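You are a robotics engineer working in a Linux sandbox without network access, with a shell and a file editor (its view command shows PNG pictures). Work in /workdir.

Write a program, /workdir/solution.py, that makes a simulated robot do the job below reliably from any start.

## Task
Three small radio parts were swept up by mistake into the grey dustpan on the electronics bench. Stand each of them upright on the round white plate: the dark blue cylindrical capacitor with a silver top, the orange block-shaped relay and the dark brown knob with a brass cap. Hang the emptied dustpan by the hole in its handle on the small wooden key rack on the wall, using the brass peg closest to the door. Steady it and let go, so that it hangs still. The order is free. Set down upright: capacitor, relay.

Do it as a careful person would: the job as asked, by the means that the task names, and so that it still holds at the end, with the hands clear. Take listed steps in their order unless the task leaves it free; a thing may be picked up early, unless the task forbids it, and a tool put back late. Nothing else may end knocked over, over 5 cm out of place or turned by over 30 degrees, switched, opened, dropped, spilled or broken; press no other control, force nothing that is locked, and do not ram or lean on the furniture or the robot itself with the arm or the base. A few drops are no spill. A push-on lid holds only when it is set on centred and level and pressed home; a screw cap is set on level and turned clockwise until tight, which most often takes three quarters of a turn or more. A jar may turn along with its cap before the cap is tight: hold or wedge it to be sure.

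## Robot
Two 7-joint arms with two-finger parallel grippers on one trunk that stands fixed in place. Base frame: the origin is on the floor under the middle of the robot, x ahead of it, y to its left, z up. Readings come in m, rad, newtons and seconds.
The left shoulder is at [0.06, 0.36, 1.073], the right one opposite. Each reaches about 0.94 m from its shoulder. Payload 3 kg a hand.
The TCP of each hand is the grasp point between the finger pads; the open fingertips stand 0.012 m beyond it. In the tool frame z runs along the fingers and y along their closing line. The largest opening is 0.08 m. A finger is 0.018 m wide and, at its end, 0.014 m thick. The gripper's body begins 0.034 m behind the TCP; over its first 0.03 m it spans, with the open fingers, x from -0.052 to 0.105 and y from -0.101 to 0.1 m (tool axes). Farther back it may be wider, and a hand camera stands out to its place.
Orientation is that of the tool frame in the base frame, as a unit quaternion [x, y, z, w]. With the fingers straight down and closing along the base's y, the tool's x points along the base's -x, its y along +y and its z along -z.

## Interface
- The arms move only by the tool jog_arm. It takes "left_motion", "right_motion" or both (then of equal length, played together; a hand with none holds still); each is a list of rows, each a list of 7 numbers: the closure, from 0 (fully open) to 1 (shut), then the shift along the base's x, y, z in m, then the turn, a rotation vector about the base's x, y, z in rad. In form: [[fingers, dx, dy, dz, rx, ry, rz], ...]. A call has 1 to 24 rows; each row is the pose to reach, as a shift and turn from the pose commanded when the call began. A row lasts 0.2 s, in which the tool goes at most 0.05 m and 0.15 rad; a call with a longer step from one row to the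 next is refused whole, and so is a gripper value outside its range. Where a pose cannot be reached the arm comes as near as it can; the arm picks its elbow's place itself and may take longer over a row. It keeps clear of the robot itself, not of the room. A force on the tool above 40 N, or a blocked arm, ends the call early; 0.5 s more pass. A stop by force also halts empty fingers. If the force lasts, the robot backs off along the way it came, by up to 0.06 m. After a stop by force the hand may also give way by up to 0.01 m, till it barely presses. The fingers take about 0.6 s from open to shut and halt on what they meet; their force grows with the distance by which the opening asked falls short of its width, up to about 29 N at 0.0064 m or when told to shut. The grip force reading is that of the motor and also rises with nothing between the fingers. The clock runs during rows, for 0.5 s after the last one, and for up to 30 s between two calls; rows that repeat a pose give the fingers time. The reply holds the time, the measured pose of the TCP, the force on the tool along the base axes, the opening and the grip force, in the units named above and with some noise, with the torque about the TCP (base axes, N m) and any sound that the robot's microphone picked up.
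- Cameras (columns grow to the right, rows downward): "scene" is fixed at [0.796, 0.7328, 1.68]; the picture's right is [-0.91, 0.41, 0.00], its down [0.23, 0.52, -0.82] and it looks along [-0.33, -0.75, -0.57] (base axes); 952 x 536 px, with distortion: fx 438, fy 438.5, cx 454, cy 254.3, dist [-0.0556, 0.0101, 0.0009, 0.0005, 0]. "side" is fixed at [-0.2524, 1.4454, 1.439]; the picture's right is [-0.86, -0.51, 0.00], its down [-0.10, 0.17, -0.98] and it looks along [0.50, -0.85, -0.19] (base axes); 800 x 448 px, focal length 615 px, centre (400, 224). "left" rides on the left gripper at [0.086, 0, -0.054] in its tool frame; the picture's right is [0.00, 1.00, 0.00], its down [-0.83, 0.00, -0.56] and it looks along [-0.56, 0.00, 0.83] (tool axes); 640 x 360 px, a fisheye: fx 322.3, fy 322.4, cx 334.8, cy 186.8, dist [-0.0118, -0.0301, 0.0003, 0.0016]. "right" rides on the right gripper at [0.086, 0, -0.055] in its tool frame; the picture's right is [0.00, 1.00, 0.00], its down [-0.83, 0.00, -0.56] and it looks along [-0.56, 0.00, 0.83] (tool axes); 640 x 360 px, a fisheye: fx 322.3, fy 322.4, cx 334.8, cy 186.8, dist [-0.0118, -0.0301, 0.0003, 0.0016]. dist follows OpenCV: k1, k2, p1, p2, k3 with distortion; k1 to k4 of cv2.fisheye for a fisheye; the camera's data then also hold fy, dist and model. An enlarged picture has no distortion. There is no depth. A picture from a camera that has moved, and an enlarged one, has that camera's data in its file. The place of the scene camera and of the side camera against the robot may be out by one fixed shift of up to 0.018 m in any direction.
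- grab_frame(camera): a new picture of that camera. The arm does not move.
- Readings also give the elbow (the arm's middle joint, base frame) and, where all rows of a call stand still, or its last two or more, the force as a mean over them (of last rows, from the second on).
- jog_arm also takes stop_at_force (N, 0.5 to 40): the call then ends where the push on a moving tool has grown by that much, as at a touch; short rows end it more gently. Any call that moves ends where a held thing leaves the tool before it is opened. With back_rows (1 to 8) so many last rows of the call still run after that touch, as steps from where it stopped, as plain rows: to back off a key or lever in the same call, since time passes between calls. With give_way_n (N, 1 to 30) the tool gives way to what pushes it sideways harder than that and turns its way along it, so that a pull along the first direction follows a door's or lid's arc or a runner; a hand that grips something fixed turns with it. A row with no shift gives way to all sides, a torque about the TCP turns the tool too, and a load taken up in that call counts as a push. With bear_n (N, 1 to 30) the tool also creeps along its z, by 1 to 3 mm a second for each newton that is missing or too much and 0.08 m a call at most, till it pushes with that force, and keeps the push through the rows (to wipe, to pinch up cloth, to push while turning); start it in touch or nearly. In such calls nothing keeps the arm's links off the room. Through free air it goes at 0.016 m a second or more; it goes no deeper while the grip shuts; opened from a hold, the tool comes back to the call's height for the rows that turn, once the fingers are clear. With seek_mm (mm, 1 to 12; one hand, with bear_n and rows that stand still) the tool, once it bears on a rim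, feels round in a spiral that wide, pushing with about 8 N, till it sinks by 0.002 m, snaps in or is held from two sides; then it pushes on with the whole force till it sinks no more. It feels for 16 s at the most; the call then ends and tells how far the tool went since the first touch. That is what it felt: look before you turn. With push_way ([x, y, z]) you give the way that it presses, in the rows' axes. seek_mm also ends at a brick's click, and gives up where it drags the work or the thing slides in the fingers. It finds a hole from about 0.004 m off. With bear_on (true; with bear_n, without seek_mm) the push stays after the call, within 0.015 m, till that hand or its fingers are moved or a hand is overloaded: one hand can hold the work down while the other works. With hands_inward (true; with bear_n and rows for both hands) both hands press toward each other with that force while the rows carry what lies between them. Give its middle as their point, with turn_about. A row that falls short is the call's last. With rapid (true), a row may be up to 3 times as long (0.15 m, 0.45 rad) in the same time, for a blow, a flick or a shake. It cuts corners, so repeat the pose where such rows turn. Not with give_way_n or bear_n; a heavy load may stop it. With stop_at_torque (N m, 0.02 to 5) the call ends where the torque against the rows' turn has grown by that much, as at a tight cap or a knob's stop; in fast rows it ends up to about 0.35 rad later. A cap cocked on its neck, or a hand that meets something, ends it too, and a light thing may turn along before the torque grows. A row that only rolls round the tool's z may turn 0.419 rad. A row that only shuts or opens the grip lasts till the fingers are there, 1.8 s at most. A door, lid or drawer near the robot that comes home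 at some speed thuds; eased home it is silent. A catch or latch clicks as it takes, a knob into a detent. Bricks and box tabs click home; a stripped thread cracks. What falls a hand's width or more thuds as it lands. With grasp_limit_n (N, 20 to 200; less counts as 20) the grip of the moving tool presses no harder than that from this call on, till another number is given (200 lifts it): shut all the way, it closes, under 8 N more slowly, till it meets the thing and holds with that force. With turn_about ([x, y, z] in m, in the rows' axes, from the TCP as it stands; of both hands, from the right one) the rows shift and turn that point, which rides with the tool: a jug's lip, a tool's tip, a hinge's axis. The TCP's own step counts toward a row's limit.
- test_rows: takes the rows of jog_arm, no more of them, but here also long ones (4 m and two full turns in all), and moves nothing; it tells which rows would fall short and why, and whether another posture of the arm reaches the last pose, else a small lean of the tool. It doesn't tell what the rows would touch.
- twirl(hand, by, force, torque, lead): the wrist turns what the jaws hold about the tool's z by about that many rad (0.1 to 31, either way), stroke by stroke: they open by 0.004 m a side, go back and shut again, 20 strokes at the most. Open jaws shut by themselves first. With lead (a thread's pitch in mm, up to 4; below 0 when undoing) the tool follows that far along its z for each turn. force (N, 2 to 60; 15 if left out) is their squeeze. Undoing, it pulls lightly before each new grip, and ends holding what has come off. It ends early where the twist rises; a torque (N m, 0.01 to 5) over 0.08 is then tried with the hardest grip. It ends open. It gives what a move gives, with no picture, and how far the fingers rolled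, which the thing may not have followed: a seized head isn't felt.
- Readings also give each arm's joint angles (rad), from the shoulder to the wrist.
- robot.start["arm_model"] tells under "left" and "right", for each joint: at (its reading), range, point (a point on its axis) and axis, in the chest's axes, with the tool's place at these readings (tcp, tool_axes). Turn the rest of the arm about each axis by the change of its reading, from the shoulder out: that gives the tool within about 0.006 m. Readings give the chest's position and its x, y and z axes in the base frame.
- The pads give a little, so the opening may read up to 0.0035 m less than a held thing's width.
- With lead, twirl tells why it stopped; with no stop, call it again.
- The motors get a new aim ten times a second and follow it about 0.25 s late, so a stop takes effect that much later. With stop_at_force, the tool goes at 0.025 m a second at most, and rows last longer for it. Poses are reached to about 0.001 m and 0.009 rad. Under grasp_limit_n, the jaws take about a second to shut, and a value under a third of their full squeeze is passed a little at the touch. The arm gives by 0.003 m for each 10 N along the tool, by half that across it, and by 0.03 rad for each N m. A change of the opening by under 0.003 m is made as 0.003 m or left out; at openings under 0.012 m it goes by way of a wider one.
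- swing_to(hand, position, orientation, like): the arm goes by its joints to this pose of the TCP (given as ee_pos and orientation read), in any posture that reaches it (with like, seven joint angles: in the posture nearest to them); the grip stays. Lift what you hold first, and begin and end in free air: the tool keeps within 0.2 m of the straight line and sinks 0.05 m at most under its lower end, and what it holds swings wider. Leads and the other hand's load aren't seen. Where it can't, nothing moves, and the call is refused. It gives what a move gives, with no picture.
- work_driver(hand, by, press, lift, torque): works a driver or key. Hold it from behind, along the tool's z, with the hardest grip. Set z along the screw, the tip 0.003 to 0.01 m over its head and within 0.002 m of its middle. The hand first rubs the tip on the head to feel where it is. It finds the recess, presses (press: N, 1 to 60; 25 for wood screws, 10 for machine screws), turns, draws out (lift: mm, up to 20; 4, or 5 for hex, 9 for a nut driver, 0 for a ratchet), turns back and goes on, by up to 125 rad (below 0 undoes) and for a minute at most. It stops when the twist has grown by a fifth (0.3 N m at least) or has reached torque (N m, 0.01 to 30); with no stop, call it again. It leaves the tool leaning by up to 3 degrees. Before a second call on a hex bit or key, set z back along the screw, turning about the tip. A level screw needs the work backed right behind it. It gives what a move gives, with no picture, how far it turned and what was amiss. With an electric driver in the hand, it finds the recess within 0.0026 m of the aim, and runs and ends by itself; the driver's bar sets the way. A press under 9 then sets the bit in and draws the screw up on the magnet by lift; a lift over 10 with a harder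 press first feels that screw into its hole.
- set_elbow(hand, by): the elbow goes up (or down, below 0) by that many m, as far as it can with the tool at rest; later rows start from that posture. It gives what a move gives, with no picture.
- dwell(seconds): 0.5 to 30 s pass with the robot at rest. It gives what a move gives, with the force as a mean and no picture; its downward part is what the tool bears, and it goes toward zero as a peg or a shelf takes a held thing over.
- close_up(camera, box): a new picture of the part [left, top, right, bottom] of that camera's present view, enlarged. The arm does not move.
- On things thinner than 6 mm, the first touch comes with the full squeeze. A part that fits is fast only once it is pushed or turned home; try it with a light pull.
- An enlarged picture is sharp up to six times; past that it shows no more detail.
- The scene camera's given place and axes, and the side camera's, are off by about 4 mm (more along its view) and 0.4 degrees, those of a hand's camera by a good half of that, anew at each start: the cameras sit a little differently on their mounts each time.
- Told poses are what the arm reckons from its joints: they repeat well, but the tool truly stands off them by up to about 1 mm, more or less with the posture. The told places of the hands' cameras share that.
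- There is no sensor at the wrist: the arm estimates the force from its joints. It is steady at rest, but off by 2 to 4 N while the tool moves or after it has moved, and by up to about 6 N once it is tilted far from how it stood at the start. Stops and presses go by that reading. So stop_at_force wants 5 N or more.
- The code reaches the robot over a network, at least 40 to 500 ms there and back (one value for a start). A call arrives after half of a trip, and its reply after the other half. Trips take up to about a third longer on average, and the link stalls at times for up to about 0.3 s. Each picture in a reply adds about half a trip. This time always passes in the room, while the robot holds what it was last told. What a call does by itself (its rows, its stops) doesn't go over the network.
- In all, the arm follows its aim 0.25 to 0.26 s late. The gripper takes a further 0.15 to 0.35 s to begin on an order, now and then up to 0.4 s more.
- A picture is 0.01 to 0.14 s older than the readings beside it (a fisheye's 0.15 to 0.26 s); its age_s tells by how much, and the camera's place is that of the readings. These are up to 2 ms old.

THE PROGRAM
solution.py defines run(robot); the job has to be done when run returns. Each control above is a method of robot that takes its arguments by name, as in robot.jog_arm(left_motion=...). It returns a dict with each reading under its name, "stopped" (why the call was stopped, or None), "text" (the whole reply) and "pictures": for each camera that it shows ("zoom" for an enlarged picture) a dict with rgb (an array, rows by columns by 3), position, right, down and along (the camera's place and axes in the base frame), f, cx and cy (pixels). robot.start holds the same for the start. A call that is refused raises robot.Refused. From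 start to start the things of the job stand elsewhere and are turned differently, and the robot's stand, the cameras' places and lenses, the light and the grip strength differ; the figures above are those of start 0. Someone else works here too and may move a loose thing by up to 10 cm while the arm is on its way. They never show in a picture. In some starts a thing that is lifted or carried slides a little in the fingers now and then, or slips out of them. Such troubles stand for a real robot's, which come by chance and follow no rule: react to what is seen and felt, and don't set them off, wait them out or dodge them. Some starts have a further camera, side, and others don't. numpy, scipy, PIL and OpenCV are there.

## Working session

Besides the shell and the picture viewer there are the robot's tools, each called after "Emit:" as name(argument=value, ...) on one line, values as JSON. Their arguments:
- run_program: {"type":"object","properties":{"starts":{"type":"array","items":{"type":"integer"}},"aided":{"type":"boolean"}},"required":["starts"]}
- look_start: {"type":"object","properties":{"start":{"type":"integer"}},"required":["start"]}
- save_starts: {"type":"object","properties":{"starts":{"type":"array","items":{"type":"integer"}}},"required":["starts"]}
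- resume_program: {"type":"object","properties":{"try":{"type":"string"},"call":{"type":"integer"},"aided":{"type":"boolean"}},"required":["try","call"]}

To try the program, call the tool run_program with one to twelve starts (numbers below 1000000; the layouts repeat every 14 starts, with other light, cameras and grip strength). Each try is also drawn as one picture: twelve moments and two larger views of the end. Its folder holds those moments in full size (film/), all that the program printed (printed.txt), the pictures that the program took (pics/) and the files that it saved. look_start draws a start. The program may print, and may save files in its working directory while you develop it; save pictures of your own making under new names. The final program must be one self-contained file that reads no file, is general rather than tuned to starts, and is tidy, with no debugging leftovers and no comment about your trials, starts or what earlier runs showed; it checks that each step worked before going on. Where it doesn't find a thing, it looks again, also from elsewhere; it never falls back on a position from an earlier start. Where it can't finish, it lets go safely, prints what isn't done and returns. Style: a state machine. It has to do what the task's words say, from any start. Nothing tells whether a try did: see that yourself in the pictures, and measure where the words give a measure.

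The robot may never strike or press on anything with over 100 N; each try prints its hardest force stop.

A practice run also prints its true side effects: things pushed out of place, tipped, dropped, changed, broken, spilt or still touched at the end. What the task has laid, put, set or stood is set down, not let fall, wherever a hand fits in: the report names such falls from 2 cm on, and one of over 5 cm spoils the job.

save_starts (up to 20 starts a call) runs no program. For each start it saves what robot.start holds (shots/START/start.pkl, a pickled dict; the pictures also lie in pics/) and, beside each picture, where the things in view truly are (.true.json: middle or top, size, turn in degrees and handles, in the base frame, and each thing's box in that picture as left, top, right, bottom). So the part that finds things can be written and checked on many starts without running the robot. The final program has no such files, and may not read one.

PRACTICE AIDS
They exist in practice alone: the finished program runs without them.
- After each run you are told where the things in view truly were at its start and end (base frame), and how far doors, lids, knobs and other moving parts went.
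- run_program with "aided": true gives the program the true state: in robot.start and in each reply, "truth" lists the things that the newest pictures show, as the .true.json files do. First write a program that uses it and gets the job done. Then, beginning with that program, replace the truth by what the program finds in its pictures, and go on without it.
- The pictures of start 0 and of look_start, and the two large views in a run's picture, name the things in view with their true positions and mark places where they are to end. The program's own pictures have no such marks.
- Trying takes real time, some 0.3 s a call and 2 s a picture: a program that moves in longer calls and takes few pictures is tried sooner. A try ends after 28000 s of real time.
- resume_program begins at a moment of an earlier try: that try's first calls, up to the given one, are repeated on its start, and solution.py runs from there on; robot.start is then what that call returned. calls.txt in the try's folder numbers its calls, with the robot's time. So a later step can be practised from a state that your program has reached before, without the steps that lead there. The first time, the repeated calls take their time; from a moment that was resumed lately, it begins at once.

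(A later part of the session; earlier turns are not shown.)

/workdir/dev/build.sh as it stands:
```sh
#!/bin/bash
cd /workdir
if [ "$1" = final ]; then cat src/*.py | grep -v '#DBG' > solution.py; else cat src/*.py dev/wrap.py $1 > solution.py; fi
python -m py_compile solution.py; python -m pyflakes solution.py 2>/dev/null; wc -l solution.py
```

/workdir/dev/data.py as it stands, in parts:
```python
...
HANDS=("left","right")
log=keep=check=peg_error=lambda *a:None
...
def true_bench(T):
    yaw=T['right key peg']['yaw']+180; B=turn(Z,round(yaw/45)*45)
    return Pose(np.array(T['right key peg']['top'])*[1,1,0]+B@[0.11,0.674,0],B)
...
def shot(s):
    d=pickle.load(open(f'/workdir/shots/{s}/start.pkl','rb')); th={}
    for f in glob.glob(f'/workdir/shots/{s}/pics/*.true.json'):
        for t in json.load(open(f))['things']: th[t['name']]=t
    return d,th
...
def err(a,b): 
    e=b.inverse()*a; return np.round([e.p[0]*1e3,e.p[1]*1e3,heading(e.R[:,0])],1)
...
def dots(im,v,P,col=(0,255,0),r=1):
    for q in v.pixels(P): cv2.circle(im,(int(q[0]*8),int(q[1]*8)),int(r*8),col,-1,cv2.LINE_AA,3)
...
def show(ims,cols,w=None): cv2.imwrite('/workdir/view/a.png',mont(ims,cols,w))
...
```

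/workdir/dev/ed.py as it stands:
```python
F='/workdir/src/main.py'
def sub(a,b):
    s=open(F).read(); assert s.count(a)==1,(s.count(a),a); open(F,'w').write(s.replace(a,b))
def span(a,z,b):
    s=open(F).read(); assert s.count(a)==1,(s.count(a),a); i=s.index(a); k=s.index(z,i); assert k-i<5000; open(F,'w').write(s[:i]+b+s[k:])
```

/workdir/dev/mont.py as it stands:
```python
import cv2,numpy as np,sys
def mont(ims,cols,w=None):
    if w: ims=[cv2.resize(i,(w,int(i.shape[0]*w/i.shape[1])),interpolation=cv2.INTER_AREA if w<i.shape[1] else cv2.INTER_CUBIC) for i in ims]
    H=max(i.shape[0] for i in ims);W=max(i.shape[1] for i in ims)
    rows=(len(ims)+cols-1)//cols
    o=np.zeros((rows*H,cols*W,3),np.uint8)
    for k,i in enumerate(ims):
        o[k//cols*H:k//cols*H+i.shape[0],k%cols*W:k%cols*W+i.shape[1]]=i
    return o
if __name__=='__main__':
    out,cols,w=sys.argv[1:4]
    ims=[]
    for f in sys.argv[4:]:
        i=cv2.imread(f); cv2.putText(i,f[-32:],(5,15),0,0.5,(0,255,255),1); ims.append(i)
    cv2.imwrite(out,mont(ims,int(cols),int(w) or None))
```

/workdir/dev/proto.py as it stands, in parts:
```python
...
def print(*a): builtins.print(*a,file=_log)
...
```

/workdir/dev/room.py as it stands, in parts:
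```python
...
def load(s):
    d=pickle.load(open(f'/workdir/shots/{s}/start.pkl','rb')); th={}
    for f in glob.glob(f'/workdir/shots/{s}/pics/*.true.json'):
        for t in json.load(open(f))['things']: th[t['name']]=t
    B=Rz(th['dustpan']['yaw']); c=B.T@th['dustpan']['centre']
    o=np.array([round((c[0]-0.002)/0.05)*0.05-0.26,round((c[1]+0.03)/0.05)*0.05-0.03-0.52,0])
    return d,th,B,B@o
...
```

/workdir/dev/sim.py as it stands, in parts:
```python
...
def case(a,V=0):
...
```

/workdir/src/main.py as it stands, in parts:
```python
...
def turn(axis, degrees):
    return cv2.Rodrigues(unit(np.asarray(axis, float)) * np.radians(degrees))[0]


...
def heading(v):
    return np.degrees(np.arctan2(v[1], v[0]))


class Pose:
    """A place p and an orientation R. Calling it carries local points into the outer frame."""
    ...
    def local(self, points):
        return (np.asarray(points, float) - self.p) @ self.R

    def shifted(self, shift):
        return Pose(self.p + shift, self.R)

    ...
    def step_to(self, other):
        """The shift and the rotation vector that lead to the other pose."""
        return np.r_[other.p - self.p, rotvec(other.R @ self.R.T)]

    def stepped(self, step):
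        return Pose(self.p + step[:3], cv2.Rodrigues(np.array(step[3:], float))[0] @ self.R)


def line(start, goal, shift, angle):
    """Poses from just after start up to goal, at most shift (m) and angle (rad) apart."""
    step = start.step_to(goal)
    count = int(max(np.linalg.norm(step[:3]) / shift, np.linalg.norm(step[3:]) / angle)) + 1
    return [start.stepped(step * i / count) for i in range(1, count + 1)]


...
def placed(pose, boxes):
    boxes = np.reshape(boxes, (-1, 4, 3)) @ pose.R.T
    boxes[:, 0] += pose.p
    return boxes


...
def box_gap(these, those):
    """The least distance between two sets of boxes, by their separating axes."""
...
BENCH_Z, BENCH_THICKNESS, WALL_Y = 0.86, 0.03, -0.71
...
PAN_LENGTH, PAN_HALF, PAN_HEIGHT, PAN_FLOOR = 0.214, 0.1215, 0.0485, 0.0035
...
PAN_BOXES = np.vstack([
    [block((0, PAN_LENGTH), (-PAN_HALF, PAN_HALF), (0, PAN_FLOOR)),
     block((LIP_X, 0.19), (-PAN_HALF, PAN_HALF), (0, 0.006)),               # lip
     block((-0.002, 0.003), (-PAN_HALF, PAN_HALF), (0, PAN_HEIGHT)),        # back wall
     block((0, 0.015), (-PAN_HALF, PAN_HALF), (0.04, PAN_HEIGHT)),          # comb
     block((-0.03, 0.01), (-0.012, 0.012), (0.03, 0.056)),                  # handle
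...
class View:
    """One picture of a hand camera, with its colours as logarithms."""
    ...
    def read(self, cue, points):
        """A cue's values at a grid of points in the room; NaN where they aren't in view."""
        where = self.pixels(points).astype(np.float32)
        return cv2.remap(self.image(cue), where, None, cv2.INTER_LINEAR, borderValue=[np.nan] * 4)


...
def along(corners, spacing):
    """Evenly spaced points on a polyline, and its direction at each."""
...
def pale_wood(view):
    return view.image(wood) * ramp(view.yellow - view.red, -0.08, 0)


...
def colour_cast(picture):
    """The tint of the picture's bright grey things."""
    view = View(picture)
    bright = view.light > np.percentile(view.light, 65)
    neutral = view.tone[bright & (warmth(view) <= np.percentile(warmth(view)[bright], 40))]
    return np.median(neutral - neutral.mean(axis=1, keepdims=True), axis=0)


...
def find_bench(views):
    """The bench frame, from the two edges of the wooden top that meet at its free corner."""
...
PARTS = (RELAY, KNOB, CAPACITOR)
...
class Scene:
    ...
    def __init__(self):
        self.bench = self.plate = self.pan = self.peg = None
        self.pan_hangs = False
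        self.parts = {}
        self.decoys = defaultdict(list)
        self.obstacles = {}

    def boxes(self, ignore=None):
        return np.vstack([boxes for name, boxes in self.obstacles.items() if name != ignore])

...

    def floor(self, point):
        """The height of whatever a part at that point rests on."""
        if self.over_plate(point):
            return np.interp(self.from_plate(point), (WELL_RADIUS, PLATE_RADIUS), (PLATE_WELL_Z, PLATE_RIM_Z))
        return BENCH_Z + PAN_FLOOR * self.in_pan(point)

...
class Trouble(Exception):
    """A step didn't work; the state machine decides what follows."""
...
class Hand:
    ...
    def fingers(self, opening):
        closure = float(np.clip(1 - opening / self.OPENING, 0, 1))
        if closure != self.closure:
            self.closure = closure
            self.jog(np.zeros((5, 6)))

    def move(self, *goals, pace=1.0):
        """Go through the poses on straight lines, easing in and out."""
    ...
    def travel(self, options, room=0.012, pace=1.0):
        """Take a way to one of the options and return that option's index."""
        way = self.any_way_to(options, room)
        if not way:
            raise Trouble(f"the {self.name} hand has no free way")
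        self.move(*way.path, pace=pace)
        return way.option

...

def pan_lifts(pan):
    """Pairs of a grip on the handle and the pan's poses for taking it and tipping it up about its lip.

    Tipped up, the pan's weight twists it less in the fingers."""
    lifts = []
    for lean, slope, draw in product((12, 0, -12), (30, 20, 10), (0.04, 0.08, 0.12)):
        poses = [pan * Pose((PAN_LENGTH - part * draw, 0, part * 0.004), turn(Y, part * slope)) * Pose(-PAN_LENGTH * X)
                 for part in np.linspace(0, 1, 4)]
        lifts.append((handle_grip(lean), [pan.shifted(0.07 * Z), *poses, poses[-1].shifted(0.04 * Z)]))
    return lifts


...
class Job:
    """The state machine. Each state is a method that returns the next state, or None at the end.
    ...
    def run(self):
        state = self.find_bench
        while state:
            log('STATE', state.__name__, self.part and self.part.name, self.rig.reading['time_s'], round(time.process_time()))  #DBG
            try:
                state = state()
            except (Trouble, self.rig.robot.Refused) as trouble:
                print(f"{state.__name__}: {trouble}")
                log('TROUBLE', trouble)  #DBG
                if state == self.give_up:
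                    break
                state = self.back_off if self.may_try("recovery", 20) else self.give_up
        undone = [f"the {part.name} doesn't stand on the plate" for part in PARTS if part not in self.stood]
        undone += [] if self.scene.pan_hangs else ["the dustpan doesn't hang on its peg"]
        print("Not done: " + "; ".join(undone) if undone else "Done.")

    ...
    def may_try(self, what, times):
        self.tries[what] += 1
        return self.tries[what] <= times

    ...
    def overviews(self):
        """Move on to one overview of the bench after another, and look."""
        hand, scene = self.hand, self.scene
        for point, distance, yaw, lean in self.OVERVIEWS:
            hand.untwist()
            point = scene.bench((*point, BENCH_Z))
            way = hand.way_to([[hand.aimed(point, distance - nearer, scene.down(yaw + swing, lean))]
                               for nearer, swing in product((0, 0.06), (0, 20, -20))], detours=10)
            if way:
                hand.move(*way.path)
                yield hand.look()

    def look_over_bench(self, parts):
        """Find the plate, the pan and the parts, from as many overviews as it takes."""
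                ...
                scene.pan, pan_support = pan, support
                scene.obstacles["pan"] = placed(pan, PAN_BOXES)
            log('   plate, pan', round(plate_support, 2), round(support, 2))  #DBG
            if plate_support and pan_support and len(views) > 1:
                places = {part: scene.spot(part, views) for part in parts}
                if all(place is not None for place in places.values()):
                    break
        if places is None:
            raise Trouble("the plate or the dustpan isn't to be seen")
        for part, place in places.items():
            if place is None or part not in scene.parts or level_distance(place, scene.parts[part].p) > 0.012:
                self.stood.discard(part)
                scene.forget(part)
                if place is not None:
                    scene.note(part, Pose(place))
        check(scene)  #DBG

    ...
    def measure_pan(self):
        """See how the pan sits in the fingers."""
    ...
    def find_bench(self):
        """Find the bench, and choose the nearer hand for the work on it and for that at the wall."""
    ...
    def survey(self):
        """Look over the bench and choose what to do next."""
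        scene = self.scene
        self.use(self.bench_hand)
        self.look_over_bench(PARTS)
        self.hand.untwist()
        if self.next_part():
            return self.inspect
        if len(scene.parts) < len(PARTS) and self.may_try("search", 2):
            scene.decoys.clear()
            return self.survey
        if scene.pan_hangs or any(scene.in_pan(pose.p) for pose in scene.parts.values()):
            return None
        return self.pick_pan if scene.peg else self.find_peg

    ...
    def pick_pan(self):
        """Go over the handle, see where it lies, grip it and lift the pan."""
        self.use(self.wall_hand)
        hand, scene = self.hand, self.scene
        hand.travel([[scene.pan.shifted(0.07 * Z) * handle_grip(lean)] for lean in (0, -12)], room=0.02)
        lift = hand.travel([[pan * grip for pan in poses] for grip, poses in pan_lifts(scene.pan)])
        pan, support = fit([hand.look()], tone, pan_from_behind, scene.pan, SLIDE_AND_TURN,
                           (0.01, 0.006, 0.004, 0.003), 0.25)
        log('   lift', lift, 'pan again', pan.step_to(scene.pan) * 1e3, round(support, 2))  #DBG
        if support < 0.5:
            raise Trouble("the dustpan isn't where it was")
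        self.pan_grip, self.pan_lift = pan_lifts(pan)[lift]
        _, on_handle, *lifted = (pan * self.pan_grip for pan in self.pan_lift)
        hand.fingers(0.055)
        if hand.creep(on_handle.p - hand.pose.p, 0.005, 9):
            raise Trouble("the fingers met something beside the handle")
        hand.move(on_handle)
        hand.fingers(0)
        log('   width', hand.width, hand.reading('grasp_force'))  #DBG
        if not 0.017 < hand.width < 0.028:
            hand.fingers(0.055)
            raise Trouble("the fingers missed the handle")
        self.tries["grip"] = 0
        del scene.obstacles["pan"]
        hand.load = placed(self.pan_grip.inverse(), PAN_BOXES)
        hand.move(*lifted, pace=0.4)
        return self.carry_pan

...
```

```bash
cd /workdir/dev && python - <<'E'
from ed import *
span('''def pan_lifts(pan):''','''        lifts.append(''','''def pan_lifts(pan, home):
    """Pairs of a grip on the handle and the pan's poses for taking it and tipping it up about its lip.

    Tipped up, the pan's weight twists it less in the fingers. Meanwhile it slides to its home, so
    that a pan which has come to lie near the bench's edge isn't drawn over it."""
    lifts = []
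    for lean, slope, draw in product((12, 0, -12), (30, 20, 10), (0.04, 0.08, 0.12)):
        poses = []
        for done in np.linspace(0, 1, 4):
            lip = Pose((PAN_LENGTH - done * draw, 0, done * 0.004), turn(Y, done * slope))
            poses.append(pan.stepped(done * pan.step_to(home)) * lip * Pose(-PAN_LENGTH * X))
''')
sub('''        self.bench = self.plate = self.pan = self.peg = None
''','''        self.bench = self.plate = self.pan = self.first_pan = self.peg = None
''')
sub('''    def floor(self, point):''','''    def pan_home(self):
        """Where the pan lay at first, if it can slide back there; else where it lies now."""
        gaps = [box_gap(placed(pose.shifted(0.003 * Z), PAN_BOXES), self.boxes("pan"))
                for pose in line(self.pan, self.first_pan, 0.02, 0.1)]
        return self.first_pan if min(gaps) > -0.004 else self.pan

    def floor(self, point):''')
sub('''            raise Trouble("the plate or the dustpan isn't to be seen")
''','''            raise Trouble("the plate or the dustpan isn't to be seen")
        scene.first_pan = scene.first_pan or scene.pan
''')
sub('''        hand, scene = self.hand, self.scene
        hand.travel([[scene.pan.shifted(0.07 * Z)''','''        hand, scene, home = self.hand, self.scene, self.scene.pan_home()
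        hand.travel([[scene.pan.shifted(0.07 * Z)''')
sub('pan_lifts(scene.pan)]','pan_lifts(scene.pan, home)]')
sub('pan_lifts(pan)[lift]','pan_lifts(pan, home)[lift]')
sub('''                state = self.back_off if self.may_try("recovery", 20) else self.give_up
''','''                hopeful = self.may_try("recovery", 20) and (state != self.survey or self.may_try("survey", 4))
                state = self.back_off if hopeful else self.give_up
''')
E
cat > pandrops.py <<'E'

_n=Counter(); _cp=Job.carry_pan
def carry_pan(job):
    _n['carry']+=1
    if _n['carry']<=3:
        log('FAULT drop'); job.measure_pan(); h=job.hand
        if _n['carry']==2: h.move(Pose(h.pose.p+job.scene.bench.R@(-0.02,0.02,0),turn(Z,12)@h.pose.R),pace=0.4)
        h.fingers(0.04); return job.back_off
    return _cp(job)
Job.carry_pan=carry_pan
E
cd ..; dev/build.sh dev/pandrops.py; cd dev; timeout 550 python sim.py 0 1 0
```

```text
1781 solution.py
(11, 0, 0) [ 0.094 -0.434] 92 7 survey: the plate or the dustpan isn't to be seen | Done.
clean 13 of 14 cpu 4.0 489
```

Emit:
run_program(starts=[81,4,3], aided=true)

```text
start 81: the program ran to its end; ended at 481 s after 209 calls; force stops 0; side effects: dustpan was dropped, not set down; picture: runs/029_start81/film.png
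truly, at the start (base frame, m): capacitor middle [0.445, 0.262, 0.876], turned 135.0 degrees; side plate middle [0.578, 0.05, 0.87], turned -133.0 degrees; relay middle [0.529, 0.345, 0.876], turned 135.0 degrees; spare knob middle [0.474, 0.318, 0.872], turned 135.0 degrees; dustpan middle [0.447, 0.263, 0.892], turned 45.0 degrees; right key peg top [0.604, -0.264, 1.333], turned -135.0 degrees
truly, at the end (base frame, m): capacitor middle [0.617, 0.04, 0.879], turned 136.0 degrees; side plate middle [0.577, 0.051, 0.87], turned -133.0 degrees; relay middle [0.548, 0.079, 0.877], turned 135.0 degrees; spare knob middle [0.558, 0.016, 0.874], turned 158.0 degrees; dustpan middle [0.598, -0.258, 1.17], turned 133.0 degrees; right key peg top [0.604, -0.264, 1.333], turned -135.0 degrees; supply switch middle [0.692, 0.276, 0.893], turned to -0.0 degrees (shut 0.0, open 50.0); test fan rotor middle [0.756, 0.234, 1.041], turned to -0.0 degrees (shut 0.0, open 360.0); supply voltage dial middle [0.745, 0.323, 0.915], turned to 0.0 degrees (shut 0.0, open 120.0)
truly, parts that move: test fan rotor turns from 0 (shut) to 360 (open) degrees: -0 at the start, -0 to -0 on the way, -0 at the end; supply switch turns from 0 (shut) to 50 (open) degrees: -0 at the start, -0 to -0 on the way, -0 at the end; supply voltage dial turns from 0 (shut) to 120 (open) degrees: 0 at the start, 0 to 0 on the way, 0 at the end; oscilloscope switch turns from 0 (shut) to 50 (open) degrees: -0 at the start, -0 to -0 on the way, -0 at the end; oscilloscope gain dial turns from 0 (shut) to 120 (open) degrees: 0 at the start, 0 to 0 on the way, 0 at the end; oscilloscope source dial turns from 0 (shut) to 90 (open) degrees: 0 at the start, 0 to 0 on the way, 0 at the end
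pick_pan: the right hand was stopped: stopped in row 12 (right hand): the held thing left the tool; the commanded pose is now the measured one
Done.

start 4: the program ran to its end; ended at 421 s after 199 calls; force stops 0; side effects: dustpan was dropped, not set down; picture: runs/029_start4/film.png
truly, at the start (base frame, m): capacitor middle [0.55, -0.08, 0.876], turned 90.0 degrees; side plate middle [0.499, -0.339, 0.87], turned -99.0 degrees; relay middle [0.669, -0.08, 0.876], turned 90.0 degrees; spare knob middle [0.61, -0.06, 0.872], turned 90.0 degrees; dustpan middle [0.552, -0.08, 0.892], turned 0.0 degrees; right key peg top [0.29, -0.564, 1.333], turned -180.0 degrees
truly, at the end (base frame, m): capacitor middle [0.518, -0.304, 0.879], turned 91.0 degrees; side plate middle [0.499, -0.339, 0.87], turned -99.0 degrees; relay middle [0.462, -0.319, 0.877], turned 91.0 degrees; spare knob middle [0.468, -0.366, 0.874], turned 83.0 degrees; dustpan middle [0.291, -0.556, 1.17], turned 87.0 degrees; right key peg top [0.29, -0.564, 1.333], turned -180.0 degrees; supply switch middle [0.735, -0.244, 0.893], turned to -0.0 degrees (shut 0.0, open 50.0); test fan rotor middle [0.75, -0.318, 1.041], turned to -0.0 degrees (shut 0.0, open 360.0); supply voltage dial middle [0.805, -0.248, 0.915], turned to 0.0 degrees (shut 0.0, open 120.0)
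truly, parts that move: test fan rotor turns from 0 (shut) to 360 (open) degrees: -0 at the start, -0 to -0 on the way, -0 at the end; supply switch turns from 0 (shut) to 50 (open) degrees: -0 at the start, -0 to -0 on the way, -0 at the end; supply voltage dial turns from 0 (shut) to 120 (open) degrees: 0 at the start, 0 to 0 on the way, 0 at the end; oscilloscope switch turns from 0 (shut) to 50 (open) degrees: -0 at the start, -0 to -0 on the way, -0 at the end; oscilloscope gain dial turns from 0 (shut) to 120 (open) degrees: 0 at the start, 0 to 0 on the way, 0 at the end; oscilloscope source dial turns from 0 (shut) to 90 (open) degrees: 0 at the start, 0 to 0 on the way, 0 at the end; electronics bench right cable door turns from 0 (shut) to 100 (open) degrees: 0 at the start, 0 to 0 on the way, 0 at the end
pick: the fingers missed the relay
Done.

start 3: the program ran to its end; ended at 740 s after 280 calls; force stops 0; side effects: none; picture: runs/029_start3/film.png
truly, at the start (base frame, m): capacitor middle [0.551, 0.297, 0.876], turned 135.0 degrees; side plate middle [0.735, 0.034, 0.87], turned 133.0 degrees; relay middle [0.635, 0.381, 0.876], turned 135.0 degrees; spare knob middle [0.58, 0.354, 0.872], turned 135.0 degrees; dustpan middle [0.553, 0.299, 0.892], turned 45.0 degrees; right key peg top [0.71, -0.229, 1.333], turned -135.0 degrees
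truly, at the end (base frame, m): capacitor middle [0.754, 0.067, 0.879], turned 136.0 degrees; side plate middle [0.735, 0.034, 0.87], turned 133.0 degrees; relay middle [0.694, 0.033, 0.877], turned 135.0 degrees; spare knob middle [0.761, 0.004, 0.874], turned 158.0 degrees; dustpan middle [0.705, -0.223, 1.17], turned 133.0 degrees; right key peg top [0.71, -0.229, 1.333], turned -135.0 degrees; supply switch middle [0.798, 0.312, 0.893], turned to -0.0 degrees (shut 0.0, open 50.0); test fan rotor middle [0.862, 0.27, 1.041], turned to -0.0 degrees (shut 0.0, open 360.0); supply voltage dial middle [0.851, 0.358, 0.915], turned to 0.0 degrees (shut 0.0, open 120.0)
truly, parts that move: test fan rotor turns from 0 (shut) to 360 (open) degrees: -0 at the start, -0 to -0 on the way, -0 at the end; supply switch turns from 0 (shut) to 50 (open) degrees: -0 at the start, -0 to -0 on the way, -0 at the end; supply voltage dial turns from 0 (shut) to 120 (open) degrees: 0 at the start, 0 to 0 on the way, 0 at the end; oscilloscope switch turns from 0 (shut) to 50 (open) degrees: -0 at the start, -0 to -0 on the way, -0 at the end; oscilloscope gain dial turns from 0 (shut) to 120 (open) degrees: 0 at the start, 0 to 0 on the way, 0 at the end; oscilloscope source dial turns from 0 (shut) to 90 (open) degrees: 0 at the start, 0 to 0 on the way, 0 at the end; electronics bench right cable door turns from 0 (shut) to 100 (open) degrees: 0 at the start, 0 to 0 on the way, 0 at the end
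carry: the left hand was stopped: stopped in row 13 (left hand): the held thing left the tool; the commanded pose is now the measured one
drag: the fingertips missed the relay
pick: the left hand was stopped: stopped in row 5 (left hand): the held thing left the tool; the commanded pose is now the measured one
Done.
```

```bash
cd /workdir; python - <<'E'
import sys,re; sys.path.insert(0,'/workdir/dev')
from data import *
for s in (81,4,3):
    B=true_bench(shot(s%14)[1]); last=None; print('==',s)
    L=open(f'/workdir/runs/029_start{s}/log.txt').read().split('STATE find_peg')[1].split('\n'); o=[]
    for l in L:
        m=re.match(r'\s+moved dustpan (\[.*\]) (\S+) (\S+)',l)
        if m: last=np.r_[B.local(eval(m[1]))[:2],float(m[2])-heading(B.R[:,0])]
        if l.startswith('   lift'): print(last,l.split()[1],l.split()[-1],end=' ')
        if l.startswith('   width'): print(l.split()[1:],end=' | ')
    print()
E
cd dev; cat > /tmp/t3.py <<'E'
import sys; sys.path.insert(0,'/workdir/dev')
import sim
try: print(sim.case((11,0,0),1))
except KeyboardInterrupt: pass
E
python /tmp/t3.py 2>&1 | tail -8 | cut -c1-220
```

```text
== 81
None 2 0.94 ['0.022', '37.5'] | [ 0.036 -0.193  3.   ] 2 0.86 ['0.022', '38.1'] | [ 0.011 -0.17  10.   ] 2 0.85 ['0.022', '38.1'] | [ 0.036 -0.189 -4.   ] 2 0.86 ['0.022', '37.8'] | [ 0.036 -0.189 -4.   ] 2 0.89 ['0.022', '38.1'] | 
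== 4
None 0 0.94 ['0.022', '29.7'] | [ 0.121 -0.189  3.   ] 0 0.93 ['0.022', '30.5'] | [ 0.102 -0.161  9.   ] 0 0.92 ['0.022', '29.6'] | [ 0.117 -0.191  3.   ] 0 0.93 ['0.022', '29.5'] | 
== 3
None 5 0.95 ['0.0221', '21.3'] | [ 0.014 -0.188 -1.   ] 5 0.83 ['0.0221', '21.3'] | [-0.007 -0.159 12.   ] 5 0.88 ['0.0221', '21.0'] | [ 0.014 -0.188 -1.   ] 5 0.81 ['0.0221', '20.4'] | 
   way left 1 42 4 1 0.012 [ 0.448  0.425  0.083  1.814 -0.044  0.904  0.974]
   way left 1 42 4 1 0.012 [ 0.235  0.43   0.325  1.834 -0.17   0.905 -0.51 ]
   untwist [ 0.477  0.41   0.057  1.837 -0.029  0.896 -0.6  ] [ 0.477  0.41   0.057  1.837 -0.029  0.896 -0.6  ]
   way left 1 42 4 3 0.012 [ 0.04   0.471  0.54   1.827 -0.296  0.925 -3.576]
STATE survey None
   way right 0 3 4 1 0.025 [ 0.334 -0.689 -0.039  1.755 -0.028  2.075  0.29 ]
   way left 0 6 10 2 0.012 [-0.015 -0.934 -0.052  2.782 -0.043  1.294 -1.356]
TROUBLE the plate or the dustpan isn't to be seen [ 0.155 -0.023  1.094] -121 clear 0.0885 [-0.017 -0.935 -0.051  2.782 -0.042  1.294 -1.357]
```

```bash
cd /workdir/dev && python - <<'E'
from ed import *
sub('''        self.look_over_bench(PARTS)
''','''        self.look_over_bench(PARTS)
        self.tries["survey"] = 0
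''')
E
cd ..; cp src/main.py dev/backup/main_v11.py; dev/build.sh final; python dev/undefined.py solution.py | grep -v "unused local"; grep -n "DBG\|[^.]log(\|keep(\|check(\|open(" solution.py; cp solution.py dev/backup/solution_run030.py
```

```text
1704 solution.py
unused globals {'run', 'PLATE_SECTOR'}
attrs never read {'__call__', '__init__', '__mul__'}
long []
```

Emit:
run_program(starts=[77,84,85,86,87,89,90,92,93,95,97,130])

```text
start 77: the program ran to its end; ended at 96 s after 12 calls; force stops 0; side effects: none; picture: runs/030_start77/film.png
truly, at the start (base frame, m): capacitor middle [0.445, 0.262, 0.876], turned 135.0 degrees; side plate middle [0.576, 0.028, 0.87], turned -45.0 degrees; relay middle [0.529, 0.345, 0.876], turned 135.0 degrees; spare knob middle [0.474, 0.318, 0.872], turned 135.0 degrees; dustpan middle [0.447, 0.263, 0.892], turned 45.0 degrees; right key peg top [0.604, -0.264, 1.333], turned -135.0 degrees
truly, at the end (base frame, m): capacitor middle [0.445, 0.262, 0.876], turned 135.0 degrees; side plate middle [0.576, 0.028, 0.87], turned -45.0 degrees; relay middle [0.529, 0.345, 0.876], turned 135.0 degrees; spare knob middle [0.474, 0.318, 0.872], turned 135.0 degrees; dustpan middle [0.447, 0.263, 0.892], turned 45.0 degrees; right key peg top [0.604, -0.264, 1.333], turned -135.0 degrees
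survey: the plate or the dustpan isn't to be seen
survey: the plate or the dustpan isn't to be seen
survey: the plate or the dustpan isn't to be seen
survey: the plate or the dustpan isn't to be seen
survey: the plate or the dustpan isn't to be seen
Not done: the relay doesn't stand on the plate; the knob doesn't stand on the plate; the capacitor doesn't stand on the plate; the dustpan doesn't hang on its peg

start 84: the program ran to its end; ended at 267 s after 117 calls; force stops 0; side effects: none; picture: runs/030_start84/film.png
truly, at the start (base frame, m): capacitor middle [0.516, 0.262, 0.876], turned 135.0 degrees; side plate middle [0.668, 0.025, 0.87], turned 37.0 degrees; relay middle [0.6, 0.345, 0.876], turned 135.0 degrees; spare knob middle [0.544, 0.318, 0.872], turned 135.0 degrees; dustpan middle [0.518, 0.263, 0.892], turned 45.0 degrees; right key peg top [0.675, -0.264, 1.333], turned -135.0 degrees
truly, at the end (base frame, m): capacitor middle [0.707, 0.015, 0.879], turned 136.0 degrees; side plate middle [0.666, 0.027, 0.87], turned 37.0 degrees; relay middle [0.639, 0.053, 0.877], turned 135.0 degrees; spare knob middle [0.65, -0.01, 0.874], turned 158.0 degrees; dustpan middle [0.67, -0.258, 1.17], turned 132.0 degrees; right key peg top [0.675, -0.264, 1.333], turned -135.0 degrees; supply switch middle [0.763, 0.277, 0.893], turned to -0.0 degrees (shut 0.0, open 50.0); test fan rotor middle [0.826, 0.234, 1.041], turned to -0.0 degrees (shut 0.0, open 360.0); supply voltage dial middle [0.815, 0.323, 0.915], turned to 0.0 degrees (shut 0.0, open 120.0)
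truly, parts that move: test fan rotor turns from 0 (shut) to 360 (open) degrees: -0 at the start, -0 to -0 on the way, -0 at the end; supply switch turns from 0 (shut) to 50 (open) degrees: -0 at the start, -0 to -0 on the way, -0 at the end; supply voltage dial turns from 0 (shut) to 120 (open) degrees: 0 at the start, 0 to 0 on the way, 0 at the end; oscilloscope switch turns from 0 (shut) to 50 (open) degrees: -0 at the start, -0 to -0 on the way, -0 at the end; oscilloscope gain dial turns from 0 (shut) to 120 (open) degrees: 0 at the start, 0 to 0 on the way, 0 at the end; oscilloscope source dial turns from 0 (shut) to 90 (open) degrees: 0 at the start, 0 to 0 on the way, 0 at the end
Done.

start 85: the program ran to its end; ended at 251 s after 121 calls; force stops 0; side effects: none; picture: runs/030_start85/film.png
truly, at the start (base frame, m): capacitor middle [0.481, 0.297, 0.876], turned 135.0 degrees; side plate middle [0.617, 0.074, 0.87], turned -141.0 degrees; relay middle [0.565, 0.381, 0.876], turned 135.0 degrees; spare knob middle [0.509, 0.354, 0.872], turned 135.0 degrees; dustpan middle [0.482, 0.299, 0.892], turned 45.0 degrees; right key peg top [0.639, -0.229, 1.333], turned -135.0 degrees
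truly, at the end (base frame, m): capacitor middle [0.653, 0.063, 0.879], turned 136.0 degrees; side plate middle [0.615, 0.075, 0.87], turned -141.0 degrees; relay middle [0.584, 0.104, 0.877], turned 135.0 degrees; spare knob middle [0.595, 0.039, 0.874], turned 158.0 degrees; dustpan middle [0.634, -0.223, 1.17], turned 134.0 degrees; right key peg top [0.639, -0.229, 1.333], turned -135.0 degrees; supply switch middle [0.728, 0.312, 0.893], turned to -0.0 degrees (shut 0.0, open 50.0); test fan rotor middle [0.791, 0.27, 1.041], turned to -0.0 degrees (shut 0.0, open 360.0); supply voltage dial middle [0.78, 0.358, 0.915], turned to 0.0 degrees (shut 0.0, open 120.0)
truly, parts that move: test fan rotor turns from 0 (shut) to 360 (open) degrees: -0 at the start, -0 to -0 on the way, -0 at the end; supply switch turns from 0 (shut) to 50 (open) degrees: -0 at the start, -0 to -0 on the way, -0 at the end; supply voltage dial turns from 0 (shut) to 120 (open) degrees: 0 at the start, 0 to 0 on the way, 0 at the end; oscilloscope switch turns from 0 (shut) to 50 (open) degrees: -0 at the start, -0 to -0 on the way, -0 at the end; oscilloscope gain dial turns from 0 (shut) to 120 (open) degrees: 0 at the start, 0 to 0 on the way, 0 at the end; oscilloscope source dial turns from 0 (shut) to 90 (open) degrees: 0 at the start, 0 to 0 on the way, 0 at the end
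Done.

start 86: the program ran to its end; ended at 299 s after 136 calls; force stops 0; side effects: none; picture: runs/030_start86/film.png
truly, at the start (base frame, m): capacitor middle [0.516, 0.262, 0.876], turned 135.0 degrees; side plate middle [0.682, 0.01, 0.87], turned -139.0 degrees; relay middle [0.6, 0.345, 0.876], turned 135.0 degrees; spare knob middle [0.544, 0.318, 0.872], turned 135.0 degrees; dustpan middle [0.518, 0.263, 0.892], turned 45.0 degrees; right key peg top [0.675, -0.264, 1.333], turned -135.0 degrees
truly, at the end (base frame, m): capacitor middle [0.722, -0.003, 0.879], turned 136.0 degrees; side plate middle [0.682, 0.01, 0.87], turned -139.0 degrees; relay middle [0.656, 0.037, 0.877], turned 135.0 degrees; spare knob middle [0.663, -0.026, 0.874], turned -172.0 degrees; dustpan middle [0.67, -0.258, 1.17], turned 131.0 degrees; right key peg top [0.675, -0.264, 1.333], turned -135.0 degrees; supply switch middle [0.763, 0.276, 0.893], turned to -0.0 degrees (shut 0.0, open 50.0); test fan rotor middle [0.826, 0.234, 1.041], turned to -0.0 degrees (shut 0.0, open 360.0); supply voltage dial middle [0.815, 0.323, 0.915], turned to 0.0 degrees (shut 0.0, open 120.0)
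truly, parts that move: test fan rotor turns from 0 (shut) to 360 (open) degrees: -0 at the start, -0 to -0 on the way, -0 at the end; supply switch turns from 0 (shut) to 50 (open) degrees: -0 at the start, -0 to -0 on the way, -0 at the end; supply voltage dial turns from 0 (shut) to 120 (open) degrees: 0 at the start, 0 to 0 on the way, 0 at the end; oscilloscope switch turns from 0 (shut) to 50 (open) degrees: -0 at the start, -0 to -0 on the way, -0 at the end; oscilloscope gain dial turns from 0 (shut) to 120 (open) degrees: 0 at the start, 0 to 0 on the way, 0 at the end; oscilloscope source dial turns from 0 (shut) to 90 (open) degrees: 0 at the start, 0 to 0 on the way, 0 at the end
pick: the fingers missed the relay
Done.

start 87: the program ran to its end; ended at 321 s after 132 calls; force stops 0; side effects: none; picture: runs/030_start87/film.png
truly, at the start (base frame, m): capacitor middle [0.551, 0.297, 0.876], turned 135.0 degrees; side plate middle [0.735, 0.034, 0.87], turned 133.0 degrees; relay middle [0.635, 0.381, 0.876], turned 135.0 degrees; spare knob middle [0.58, 0.354, 0.872], turned 135.0 degrees; dustpan middle [0.553, 0.299, 0.892], turned 45.0 degrees; right key peg top [0.71, -0.229, 1.333], turned -135.0 degrees
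truly, at the end (base frame, m): capacitor middle [0.743, 0.073, 0.879], turned 158.0 degrees; side plate middle [0.733, 0.034, 0.87], turned 133.0 degrees; relay middle [0.694, 0.023, 0.877], turned 165.0 degrees; spare knob middle [0.769, 0.014, 0.874], turned 159.0 degrees; dustpan middle [0.705, -0.222, 1.17], turned 130.0 degrees; right key peg top [0.71, -0.229, 1.333], turned -135.0 degrees; supply switch middle [0.798, 0.312, 0.893], turned to -0.0 degrees (shut 0.0, open 50.0); test fan rotor middle [0.862, 0.27, 1.041], turned to -0.0 degrees (shut 0.0, open 360.0); supply voltage dial middle [0.851, 0.358, 0.915], turned to 0.0 degrees (shut 0.0, open 120.0)
truly, parts that move: test fan rotor turns from 0 (shut) to 360 (open) degrees: -0 at the start, -0 to -0 on the way, -0 at the end; supply switch turns from 0 (shut) to 50 (open) degrees: -0 at the start, -0 to -0 on the way, -0 at the end; supply voltage dial turns from 0 (shut) to 120 (open) degrees: 0 at the start, 0 to 0 on the way, 0 at the end; oscilloscope switch turns from 0 (shut) to 50 (open) degrees: -0 at the start, -0 to -0 on the way, -0 at the end; oscilloscope gain dial turns from 0 (shut) to 120 (open) degrees: 0 at the start, 0 to 0 on the way, 0 at the end; oscilloscope source dial turns from 0 (shut) to 90 (open) degrees: 0 at the start, 0 to 0 on the way, 0 at the end
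carry: the left hand was stopped: stopped in row 7 (left hand): the held thing left the tool; the commanded pose is now the measured one
Done.

start 89: the program ran to its end; ended at 247 s after 120 calls; force stops 0; side effects: none; picture: runs/030_start89/film.png
truly, at the start (base frame, m): capacitor middle [0.481, 0.155, 0.876], turned 135.0 degrees; side plate middle [0.634, -0.09, 0.87], turned -134.0 degrees; relay middle [0.565, 0.239, 0.876], turned 135.0 degrees; spare knob middle [0.509, 0.212, 0.872], turned 135.0 degrees; dustpan middle [0.482, 0.157, 0.892], turned 45.0 degrees; right key peg top [0.639, -0.371, 1.333], turned -135.0 degrees
truly, at the end (base frame, m): capacitor middle [0.674, -0.102, 0.879], turned 157.0 degrees; side plate middle [0.634, -0.09, 0.87], turned -134.0 degrees; relay middle [0.608, -0.062, 0.877], turned 136.0 degrees; spare knob middle [0.615, -0.128, 0.874], turned 158.0 degrees; dustpan middle [0.634, -0.364, 1.17], turned 132.0 degrees; right key peg top [0.639, -0.371, 1.333], turned -135.0 degrees; supply switch middle [0.728, 0.17, 0.893], turned to -0.0 degrees (shut 0.0, open 50.0); test fan rotor middle [0.791, 0.128, 1.041], turned to -0.0 degrees (shut 0.0, open 360.0); supply voltage dial middle [0.78, 0.217, 0.915], turned to 0.0 degrees (shut 0.0, open 120.0)
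truly, parts that move: test fan rotor turns from 0 (shut) to 360 (open) degrees: -0 at the start, -0 to -0 on the way, -0 at the end; supply switch turns from 0 (shut) to 50 (open) degrees: -0 at the start, -0 to -0 on the way, -0 at the end; supply voltage dial turns from 0 (shut) to 120 (open) degrees: 0 at the start, 0 to 0 on the way, 0 at the end; oscilloscope switch turns from 0 (shut) to 50 (open) degrees: -0 at the start, -0 to -0 on the way, -0 at the end; oscilloscope gain dial turns from 0 (shut) to 120 (open) degrees: 0 at the start, 0 to 0 on the way, 0 at the end; oscilloscope source dial turns from 0 (shut) to 90 (open) degrees: 0 at the start, 0 to 0 on the way, 0 at the end
Done.

start 90: the program ran to its end; ended at 298 s after 132 calls; force stops 0; side effects: none; picture: runs/030_start90/film.png
truly, at the start (base frame, m): capacitor middle [0.551, 0.226, 0.876], turned 135.0 degrees; side plate middle [0.687, 0.011, 0.87], turned -48.0 degrees; relay middle [0.635, 0.31, 0.876], turned 135.0 degrees; spare knob middle [0.58, 0.283, 0.872], turned 135.0 degrees; dustpan middle [0.553, 0.228, 0.892], turned 45.0 degrees; right key peg top [0.71, -0.3, 1.333], turned -135.0 degrees
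truly, at the end (base frame, m): capacitor middle [0.726, 0.002, 0.879], turned 135.0 degrees; side plate middle [0.686, 0.012, 0.87], turned -48.0 degrees; relay middle [0.658, 0.04, 0.877], turned 136.0 degrees; spare knob middle [0.666, -0.024, 0.874], turned 160.0 degrees; dustpan middle [0.705, -0.293, 1.17], turned 131.0 degrees; right key peg top [0.71, -0.3, 1.333], turned -135.0 degrees; supply switch middle [0.798, 0.241, 0.893], turned to -0.0 degrees (shut 0.0, open 50.0); test fan rotor middle [0.862, 0.199, 1.041], turned to -0.0 degrees (shut 0.0, open 360.0); supply voltage dial middle [0.851, 0.288, 0.915], turned to 0.0 degrees (shut 0.0, open 120.0)
truly, parts that move: test fan rotor turns from 0 (shut) to 360 (open) degrees: -0 at the start, -0 to -0 on the way, -0 at the end; supply switch turns from 0 (shut) to 50 (open) degrees: -0 at the start, -0 to -0 on the way, -0 at the end; supply voltage dial turns from 0 (shut) to 120 (open) degrees: 0 at the start, 0 to 0 on the way, 0 at the end; oscilloscope switch turns from 0 (shut) to 50 (open) degrees: -0 at the start, -0 to -0 on the way, -0 at the end; oscilloscope gain dial turns from 0 (shut) to 120 (open) degrees: 0 at the start, 0 to 0 on the way, 0 at the end; oscilloscope source dial turns from 0 (shut) to 90 (open) degrees: 0 at the start, 0 to 0 on the way, 0 at the end
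Done.

start 92: the program ran to its end; ended at 249 s after 116 calls; force stops 0; side effects: none; picture: runs/030_start92/film.png
truly, at the start (base frame, m): capacitor middle [0.516, 0.262, 0.876], turned 135.0 degrees; side plate middle [0.683, 0.018, 0.87], turned 157.0 degrees; relay middle [0.6, 0.345, 0.876], turned 135.0 degrees; spare knob middle [0.544, 0.318, 0.872], turned 135.0 degrees; dustpan middle [0.518, 0.263, 0.892], turned 45.0 degrees; right key peg top [0.675, -0.264, 1.333], turned -135.0 degrees
truly, at the end (base frame, m): capacitor middle [0.722, 0.008, 0.879], turned 135.0 degrees; side plate middle [0.682, 0.02, 0.87], turned 157.0 degrees; relay middle [0.655, 0.047, 0.877], turned 135.0 degrees; spare knob middle [0.664, -0.017, 0.874], turned -173.0 degrees; dustpan middle [0.669, -0.259, 1.17], turned 134.0 degrees; right key peg top [0.675, -0.264, 1.333], turned -135.0 degrees; supply switch middle [0.763, 0.276, 0.893], turned to -0.0 degrees (shut 0.0, open 50.0); test fan rotor middle [0.826, 0.234, 1.041], turned to -0.0 degrees (shut 0.0, open 360.0); supply voltage dial middle [0.815, 0.323, 0.915], turned to 0.0 degrees (shut 0.0, open 120.0)
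truly, parts that move: test fan rotor turns from 0 (shut) to 360 (open) degrees: -0 at the start, -0 to -0 on the way, -0 at the end; supply switch turns from 0 (shut) to 50 (open) degrees: -0 at the start, -0 to -0 on the way, -0 at the end; supply voltage dial turns from 0 (shut) to 120 (open) degrees: 0 at the start, 0 to 0 on the way, 0 at the end; oscilloscope switch turns from 0 (shut) to 50 (open) degrees: -0 at the start, -0 to -0 on the way, -0 at the end; oscilloscope gain dial turns from 0 (shut) to 120 (open) degrees: 0 at the start, 0 to 0 on the way, 0 at the end; oscilloscope source dial turns from 0 (shut) to 90 (open) degrees: 0 at the start, 0 to 0 on the way, 0 at the end
Done.

start 93: the program ran to its end; ended at 320 s after 131 calls; force stops 0; side effects: none; picture: runs/030_start93/film.png
truly, at the start (base frame, m): capacitor middle [0.481, 0.297, 0.876], turned 135.0 degrees; side plate middle [0.634, 0.062, 0.87], turned -141.0 degrees; relay middle [0.565, 0.381, 0.876], turned 135.0 degrees; spare knob middle [0.509, 0.354, 0.872], turned 135.0 degrees; dustpan middle [0.482, 0.299, 0.892], turned 45.0 degrees; right key peg top [0.639, -0.229, 1.333], turned -135.0 degrees
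truly, at the end (base frame, m): capacitor middle [0.669, 0.053, 0.879], turned 136.0 degrees; side plate middle [0.632, 0.064, 0.87], turned -140.0 degrees; relay middle [0.604, 0.093, 0.877], turned 135.0 degrees; spare knob middle [0.612, 0.028, 0.874], turned 158.0 degrees; dustpan middle [0.633, -0.223, 1.17], turned 135.0 degrees; right key peg top [0.639, -0.229, 1.333], turned -135.0 degrees; supply switch middle [0.728, 0.312, 0.893], turned to -0.0 degrees (shut 0.0, open 50.0); test fan rotor middle [0.791, 0.27, 1.041], turned to -0.0 degrees (shut 0.0, open 360.0); supply voltage dial middle [0.78, 0.358, 0.915], turned to 0.0 degrees (shut 0.0, open 120.0)
truly, parts that move: test fan rotor turns from 0 (shut) to 360 (open) degrees: -0 at the start, -0 to -0 on the way, -0 at the end; supply switch turns from 0 (shut) to 50 (open) degrees: -0 at the start, -0 to -0 on the way, -0 at the end; supply voltage dial turns from 0 (shut) to 120 (open) degrees: 0 at the start, 0 to 0 on the way, 0 at the end; oscilloscope switch turns from 0 (shut) to 50 (open) degrees: -0 at the start, -0 to -0 on the way, -0 at the end; oscilloscope gain dial turns from 0 (shut) to 120 (open) degrees: 0 at the start, 0 to 0 on the way, 0 at the end; oscilloscope source dial turns from 0 (shut) to 90 (open) degrees: 0 at the start, 0 to 0 on the way, 0 at the end
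pick: the left hand was stopped: stopped in row 6 (left hand): the held thing left the tool; the commanded pose is now the measured one
Done.

start 95: the program ran to its end; ended at 340 s after 168 calls; force stops 0; side effects: none; picture: runs/030_start95/film.png
truly, at the start (base frame, m): capacitor middle [0.445, 0.262, 0.876], turned 135.0 degrees; side plate middle [0.578, 0.05, 0.87], turned -133.0 degrees; relay middle [0.529, 0.345, 0.876], turned 135.0 degrees; spare knob middle [0.474, 0.318, 0.872], turned 135.0 degrees; dustpan middle [0.447, 0.263, 0.892], turned 45.0 degrees; right key peg top [0.604, -0.264, 1.333], turned -135.0 degrees
truly, at the end (base frame, m): capacitor middle [0.618, 0.041, 0.879], turned 136.0 degrees; side plate middle [0.578, 0.05, 0.87], turned -133.0 degrees; relay middle [0.551, 0.079, 0.877], turned -136.0 degrees; spare knob middle [0.559, 0.016, 0.874], turned 158.0 degrees; dustpan middle [0.599, -0.258, 1.17], turned 132.0 degrees; right key peg top [0.604, -0.264, 1.333], turned -135.0 degrees; supply switch middle [0.692, 0.277, 0.893], turned to -0.0 degrees (shut 0.0, open 50.0); test fan rotor middle [0.756, 0.234, 1.041], turned to -0.0 degrees (shut 0.0, open 360.0); supply voltage dial middle [0.745, 0.323, 0.915], turned to 0.0 degrees (shut 0.0, open 120.0)
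truly, parts that move: test fan rotor turns from 0 (shut) to 360 (open) degrees: -0 at the start, -0 to -0 on the way, -0 at the end; supply switch turns from 0 (shut) to 50 (open) degrees: -0 at the start, -0 to -0 on the way, -0 at the end; supply voltage dial turns from 0 (shut) to 120 (open) degrees: 0 at the start, 0 to 0 on the way, 0 at the end; oscilloscope switch turns from 0 (shut) to 50 (open) degrees: -0 at the start, -0 to -0 on the way, -0 at the end; oscilloscope gain dial turns from 0 (shut) to 120 (open) degrees: 0 at the start, 0 to 0 on the way, 0 at the end; oscilloscope source dial turns from 0 (shut) to 90 (open) degrees: 0 at the start, 0 to 0 on the way, 0 at the end
pick: the left hand was stopped: stopped in row 6 (left hand): the held thing left the tool; the commanded pose is now the measured one
carry: the left hand was stopped: stopped in row 11 (left hand): the held thing left the tool; the commanded pose is now the measured one
Done.

start 97: the program ran to its end; ended at 268 s after 119 calls; force stops 0; side effects: none; picture: runs/030_start97/film.png
truly, at the start (base frame, m): capacitor middle [0.516, 0.332, 0.876], turned 135.0 degrees; side plate middle [0.675, 0.129, 0.87], turned 129.0 degrees; relay middle [0.6, 0.416, 0.876], turned 135.0 degrees; spare knob middle [0.544, 0.389, 0.872], turned 135.0 degrees; dustpan middle [0.518, 0.334, 0.892], turned 45.0 degrees; right key peg top [0.675, -0.194, 1.333], turned -135.0 degrees
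truly, at the end (base frame, m): capacitor middle [0.713, 0.118, 0.879], turned 135.0 degrees; side plate middle [0.673, 0.13, 0.87], turned 129.0 degrees; relay middle [0.645, 0.159, 0.877], turned 134.0 degrees; spare knob middle [0.654, 0.093, 0.874], turned 158.0 degrees; dustpan middle [0.669, -0.188, 1.17], turned 132.0 degrees; right key peg top [0.675, -0.194, 1.333], turned -135.0 degrees; supply switch middle [0.763, 0.347, 0.893], turned to -0.0 degrees (shut 0.0, open 50.0); test fan rotor middle [0.826, 0.305, 1.041], turned to -0.0 degrees (shut 0.0, open 360.0); supply voltage dial middle [0.815, 0.394, 0.915], turned to 0.0 degrees (shut 0.0, open 120.0)
truly, parts that move: test fan rotor turns from 0 (shut) to 360 (open) degrees: -0 at the start, -0 to -0 on the way, -0 at the end; supply switch turns from 0 (shut) to 50 (open) degrees: -0 at the start, -0 to -0 on the way, -0 at the end; supply voltage dial turns from 0 (shut) to 120 (open) degrees: 0 at the start, 0 to 0 on the way, 0 at the end; oscilloscope switch turns from 0 (shut) to 50 (open) degrees: -0 at the start, -0 to -0 on the way, -0 at the end; oscilloscope gain dial turns from 0 (shut) to 120 (open) degrees: 0 at the start, 0 to 0 on the way, 0 at the end; oscilloscope source dial turns from 0 (shut) to 90 (open) degrees: 0 at the start, 0 to 0 on the way, 0 at the end
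Done.

start 130: the program ran to its end; ended at 307 s after 124 calls; force stops 0; side effects: none; picture: runs/030_start130/film.png
truly, at the start (base frame, m): capacitor middle [0.55, -0.08, 0.876], turned 90.0 degrees; side plate middle [0.499, -0.339, 0.87], turned -99.0 degrees; relay middle [0.669, -0.08, 0.876], turned 90.0 degrees; spare knob middle [0.61, -0.06, 0.872], turned 90.0 degrees; dustpan middle [0.552, -0.08, 0.892], turned 0.0 degrees; right key peg top [0.29, -0.564, 1.333], turned -180.0 degrees
truly, at the end (base frame, m): capacitor middle [0.479, -0.375, 0.879], turned 90.0 degrees; side plate middle [0.502, -0.336, 0.87], turned -100.0 degrees; relay middle [0.531, -0.308, 0.877], turned 29.0 degrees; spare knob middle [0.471, -0.311, 0.874], turned 113.0 degrees; dustpan middle [0.291, -0.556, 1.17], turned 86.0 degrees; right key peg top [0.29, -0.564, 1.333], turned -180.0 degrees; supply switch middle [0.735, -0.244, 0.893], turned to -0.0 degrees (shut 0.0, open 50.0); test fan rotor middle [0.75, -0.318, 1.041], turned to -0.0 degrees (shut 0.0, open 360.0); supply voltage dial middle [0.805, -0.248, 0.915], turned to 0.0 degrees (shut 0.0, open 120.0)
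truly, parts that move: test fan rotor turns from 0 (shut) to 360 (open) degrees: -0 at the start, -0 to -0 on the way, -0 at the end; supply switch turns from 0 (shut) to 50 (open) degrees: -0 at the start, -0 to -0 on the way, -0 at the end; supply voltage dial turns from 0 (shut) to 120 (open) degrees: 0 at the start, 0 to 0 on the way, 0 at the end; oscilloscope switch turns from 0 (shut) to 50 (open) degrees: -0 at the start, -0 to -0 on the way, -0 at the end; oscilloscope gain dial turns from 0 (shut) to 120 (open) degrees: 0 at the start, 0 to 0 on the way, 0 at the end; oscilloscope source dial turns from 0 (shut) to 90 (open) degrees: 0 at the start, 0 to 0 on the way, 0 at the end
Done.
```

```bash
cd /workdir; cat runs/030_start77/calls.txt | tr '\n' ';'; ls runs/030_start77/pics | grep png | tr '\n' ' '; cat > /tmp/t4.py <<'E'
import sys; sys.path.insert(0,'/workdir/dev')
from data import *
B=true_bench(shot(7)[1]); V=[]; I=[]
for h in HANDS:
    f=f'/workdir/runs/030_start77/pics/000_{h}.png'; p=json.load(open(f[:-3]+'json')); im=cv2.imread(f); p['rgb']=im[...,::-1].copy(); c=colour_cast(p); V.append(View(p,c)); I.append(im); print(c)
b,s=find_bench(V); print(err(b,B),s)
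for v in V: b1,s1=find_bench([v]); print(err(b1,B),s1)
E=along(np.array([(0.7,0,BENCH_Z),(0,0,BENCH_Z),(0,-0.5,BENCH_Z)]),0.02)[0]
for v,im in zip(V,I): dots(im,v,b(E),(0,0,255),2); dots(im,v,B(E),(0,255,0),1)
show(I+[np.repeat(np.uint8(255*pale_wood(v))[...,None],3,2) for v in V],2,520)
E
python /tmp/t4.py
```

```text
1 5.6 s jog_arm;2 7.0 s swing_to;3 8.2 s swing_to;4 26.1 s dwell;5 27.2 s jog_arm;6 43.9 s dwell;7 45.0 s jog_arm;8 60.3 s dwell;9 61.3 s jog_arm;10 79.3 s dwell;11 80.3 s jog_arm;12 96.2 s dwell;000_left.png 000_right.png 000_scene.png 000_side.png [ 0.073  0.021 -0.109]
[ 0.048  0.013 -0.064]
[-6.5  2.7  0.2] 0.7065500369313047
[  -52.6 -1029.9     0.5] 0.8013254848225754
[-6.3  2.9  0.2] 0.7036806060300517
```

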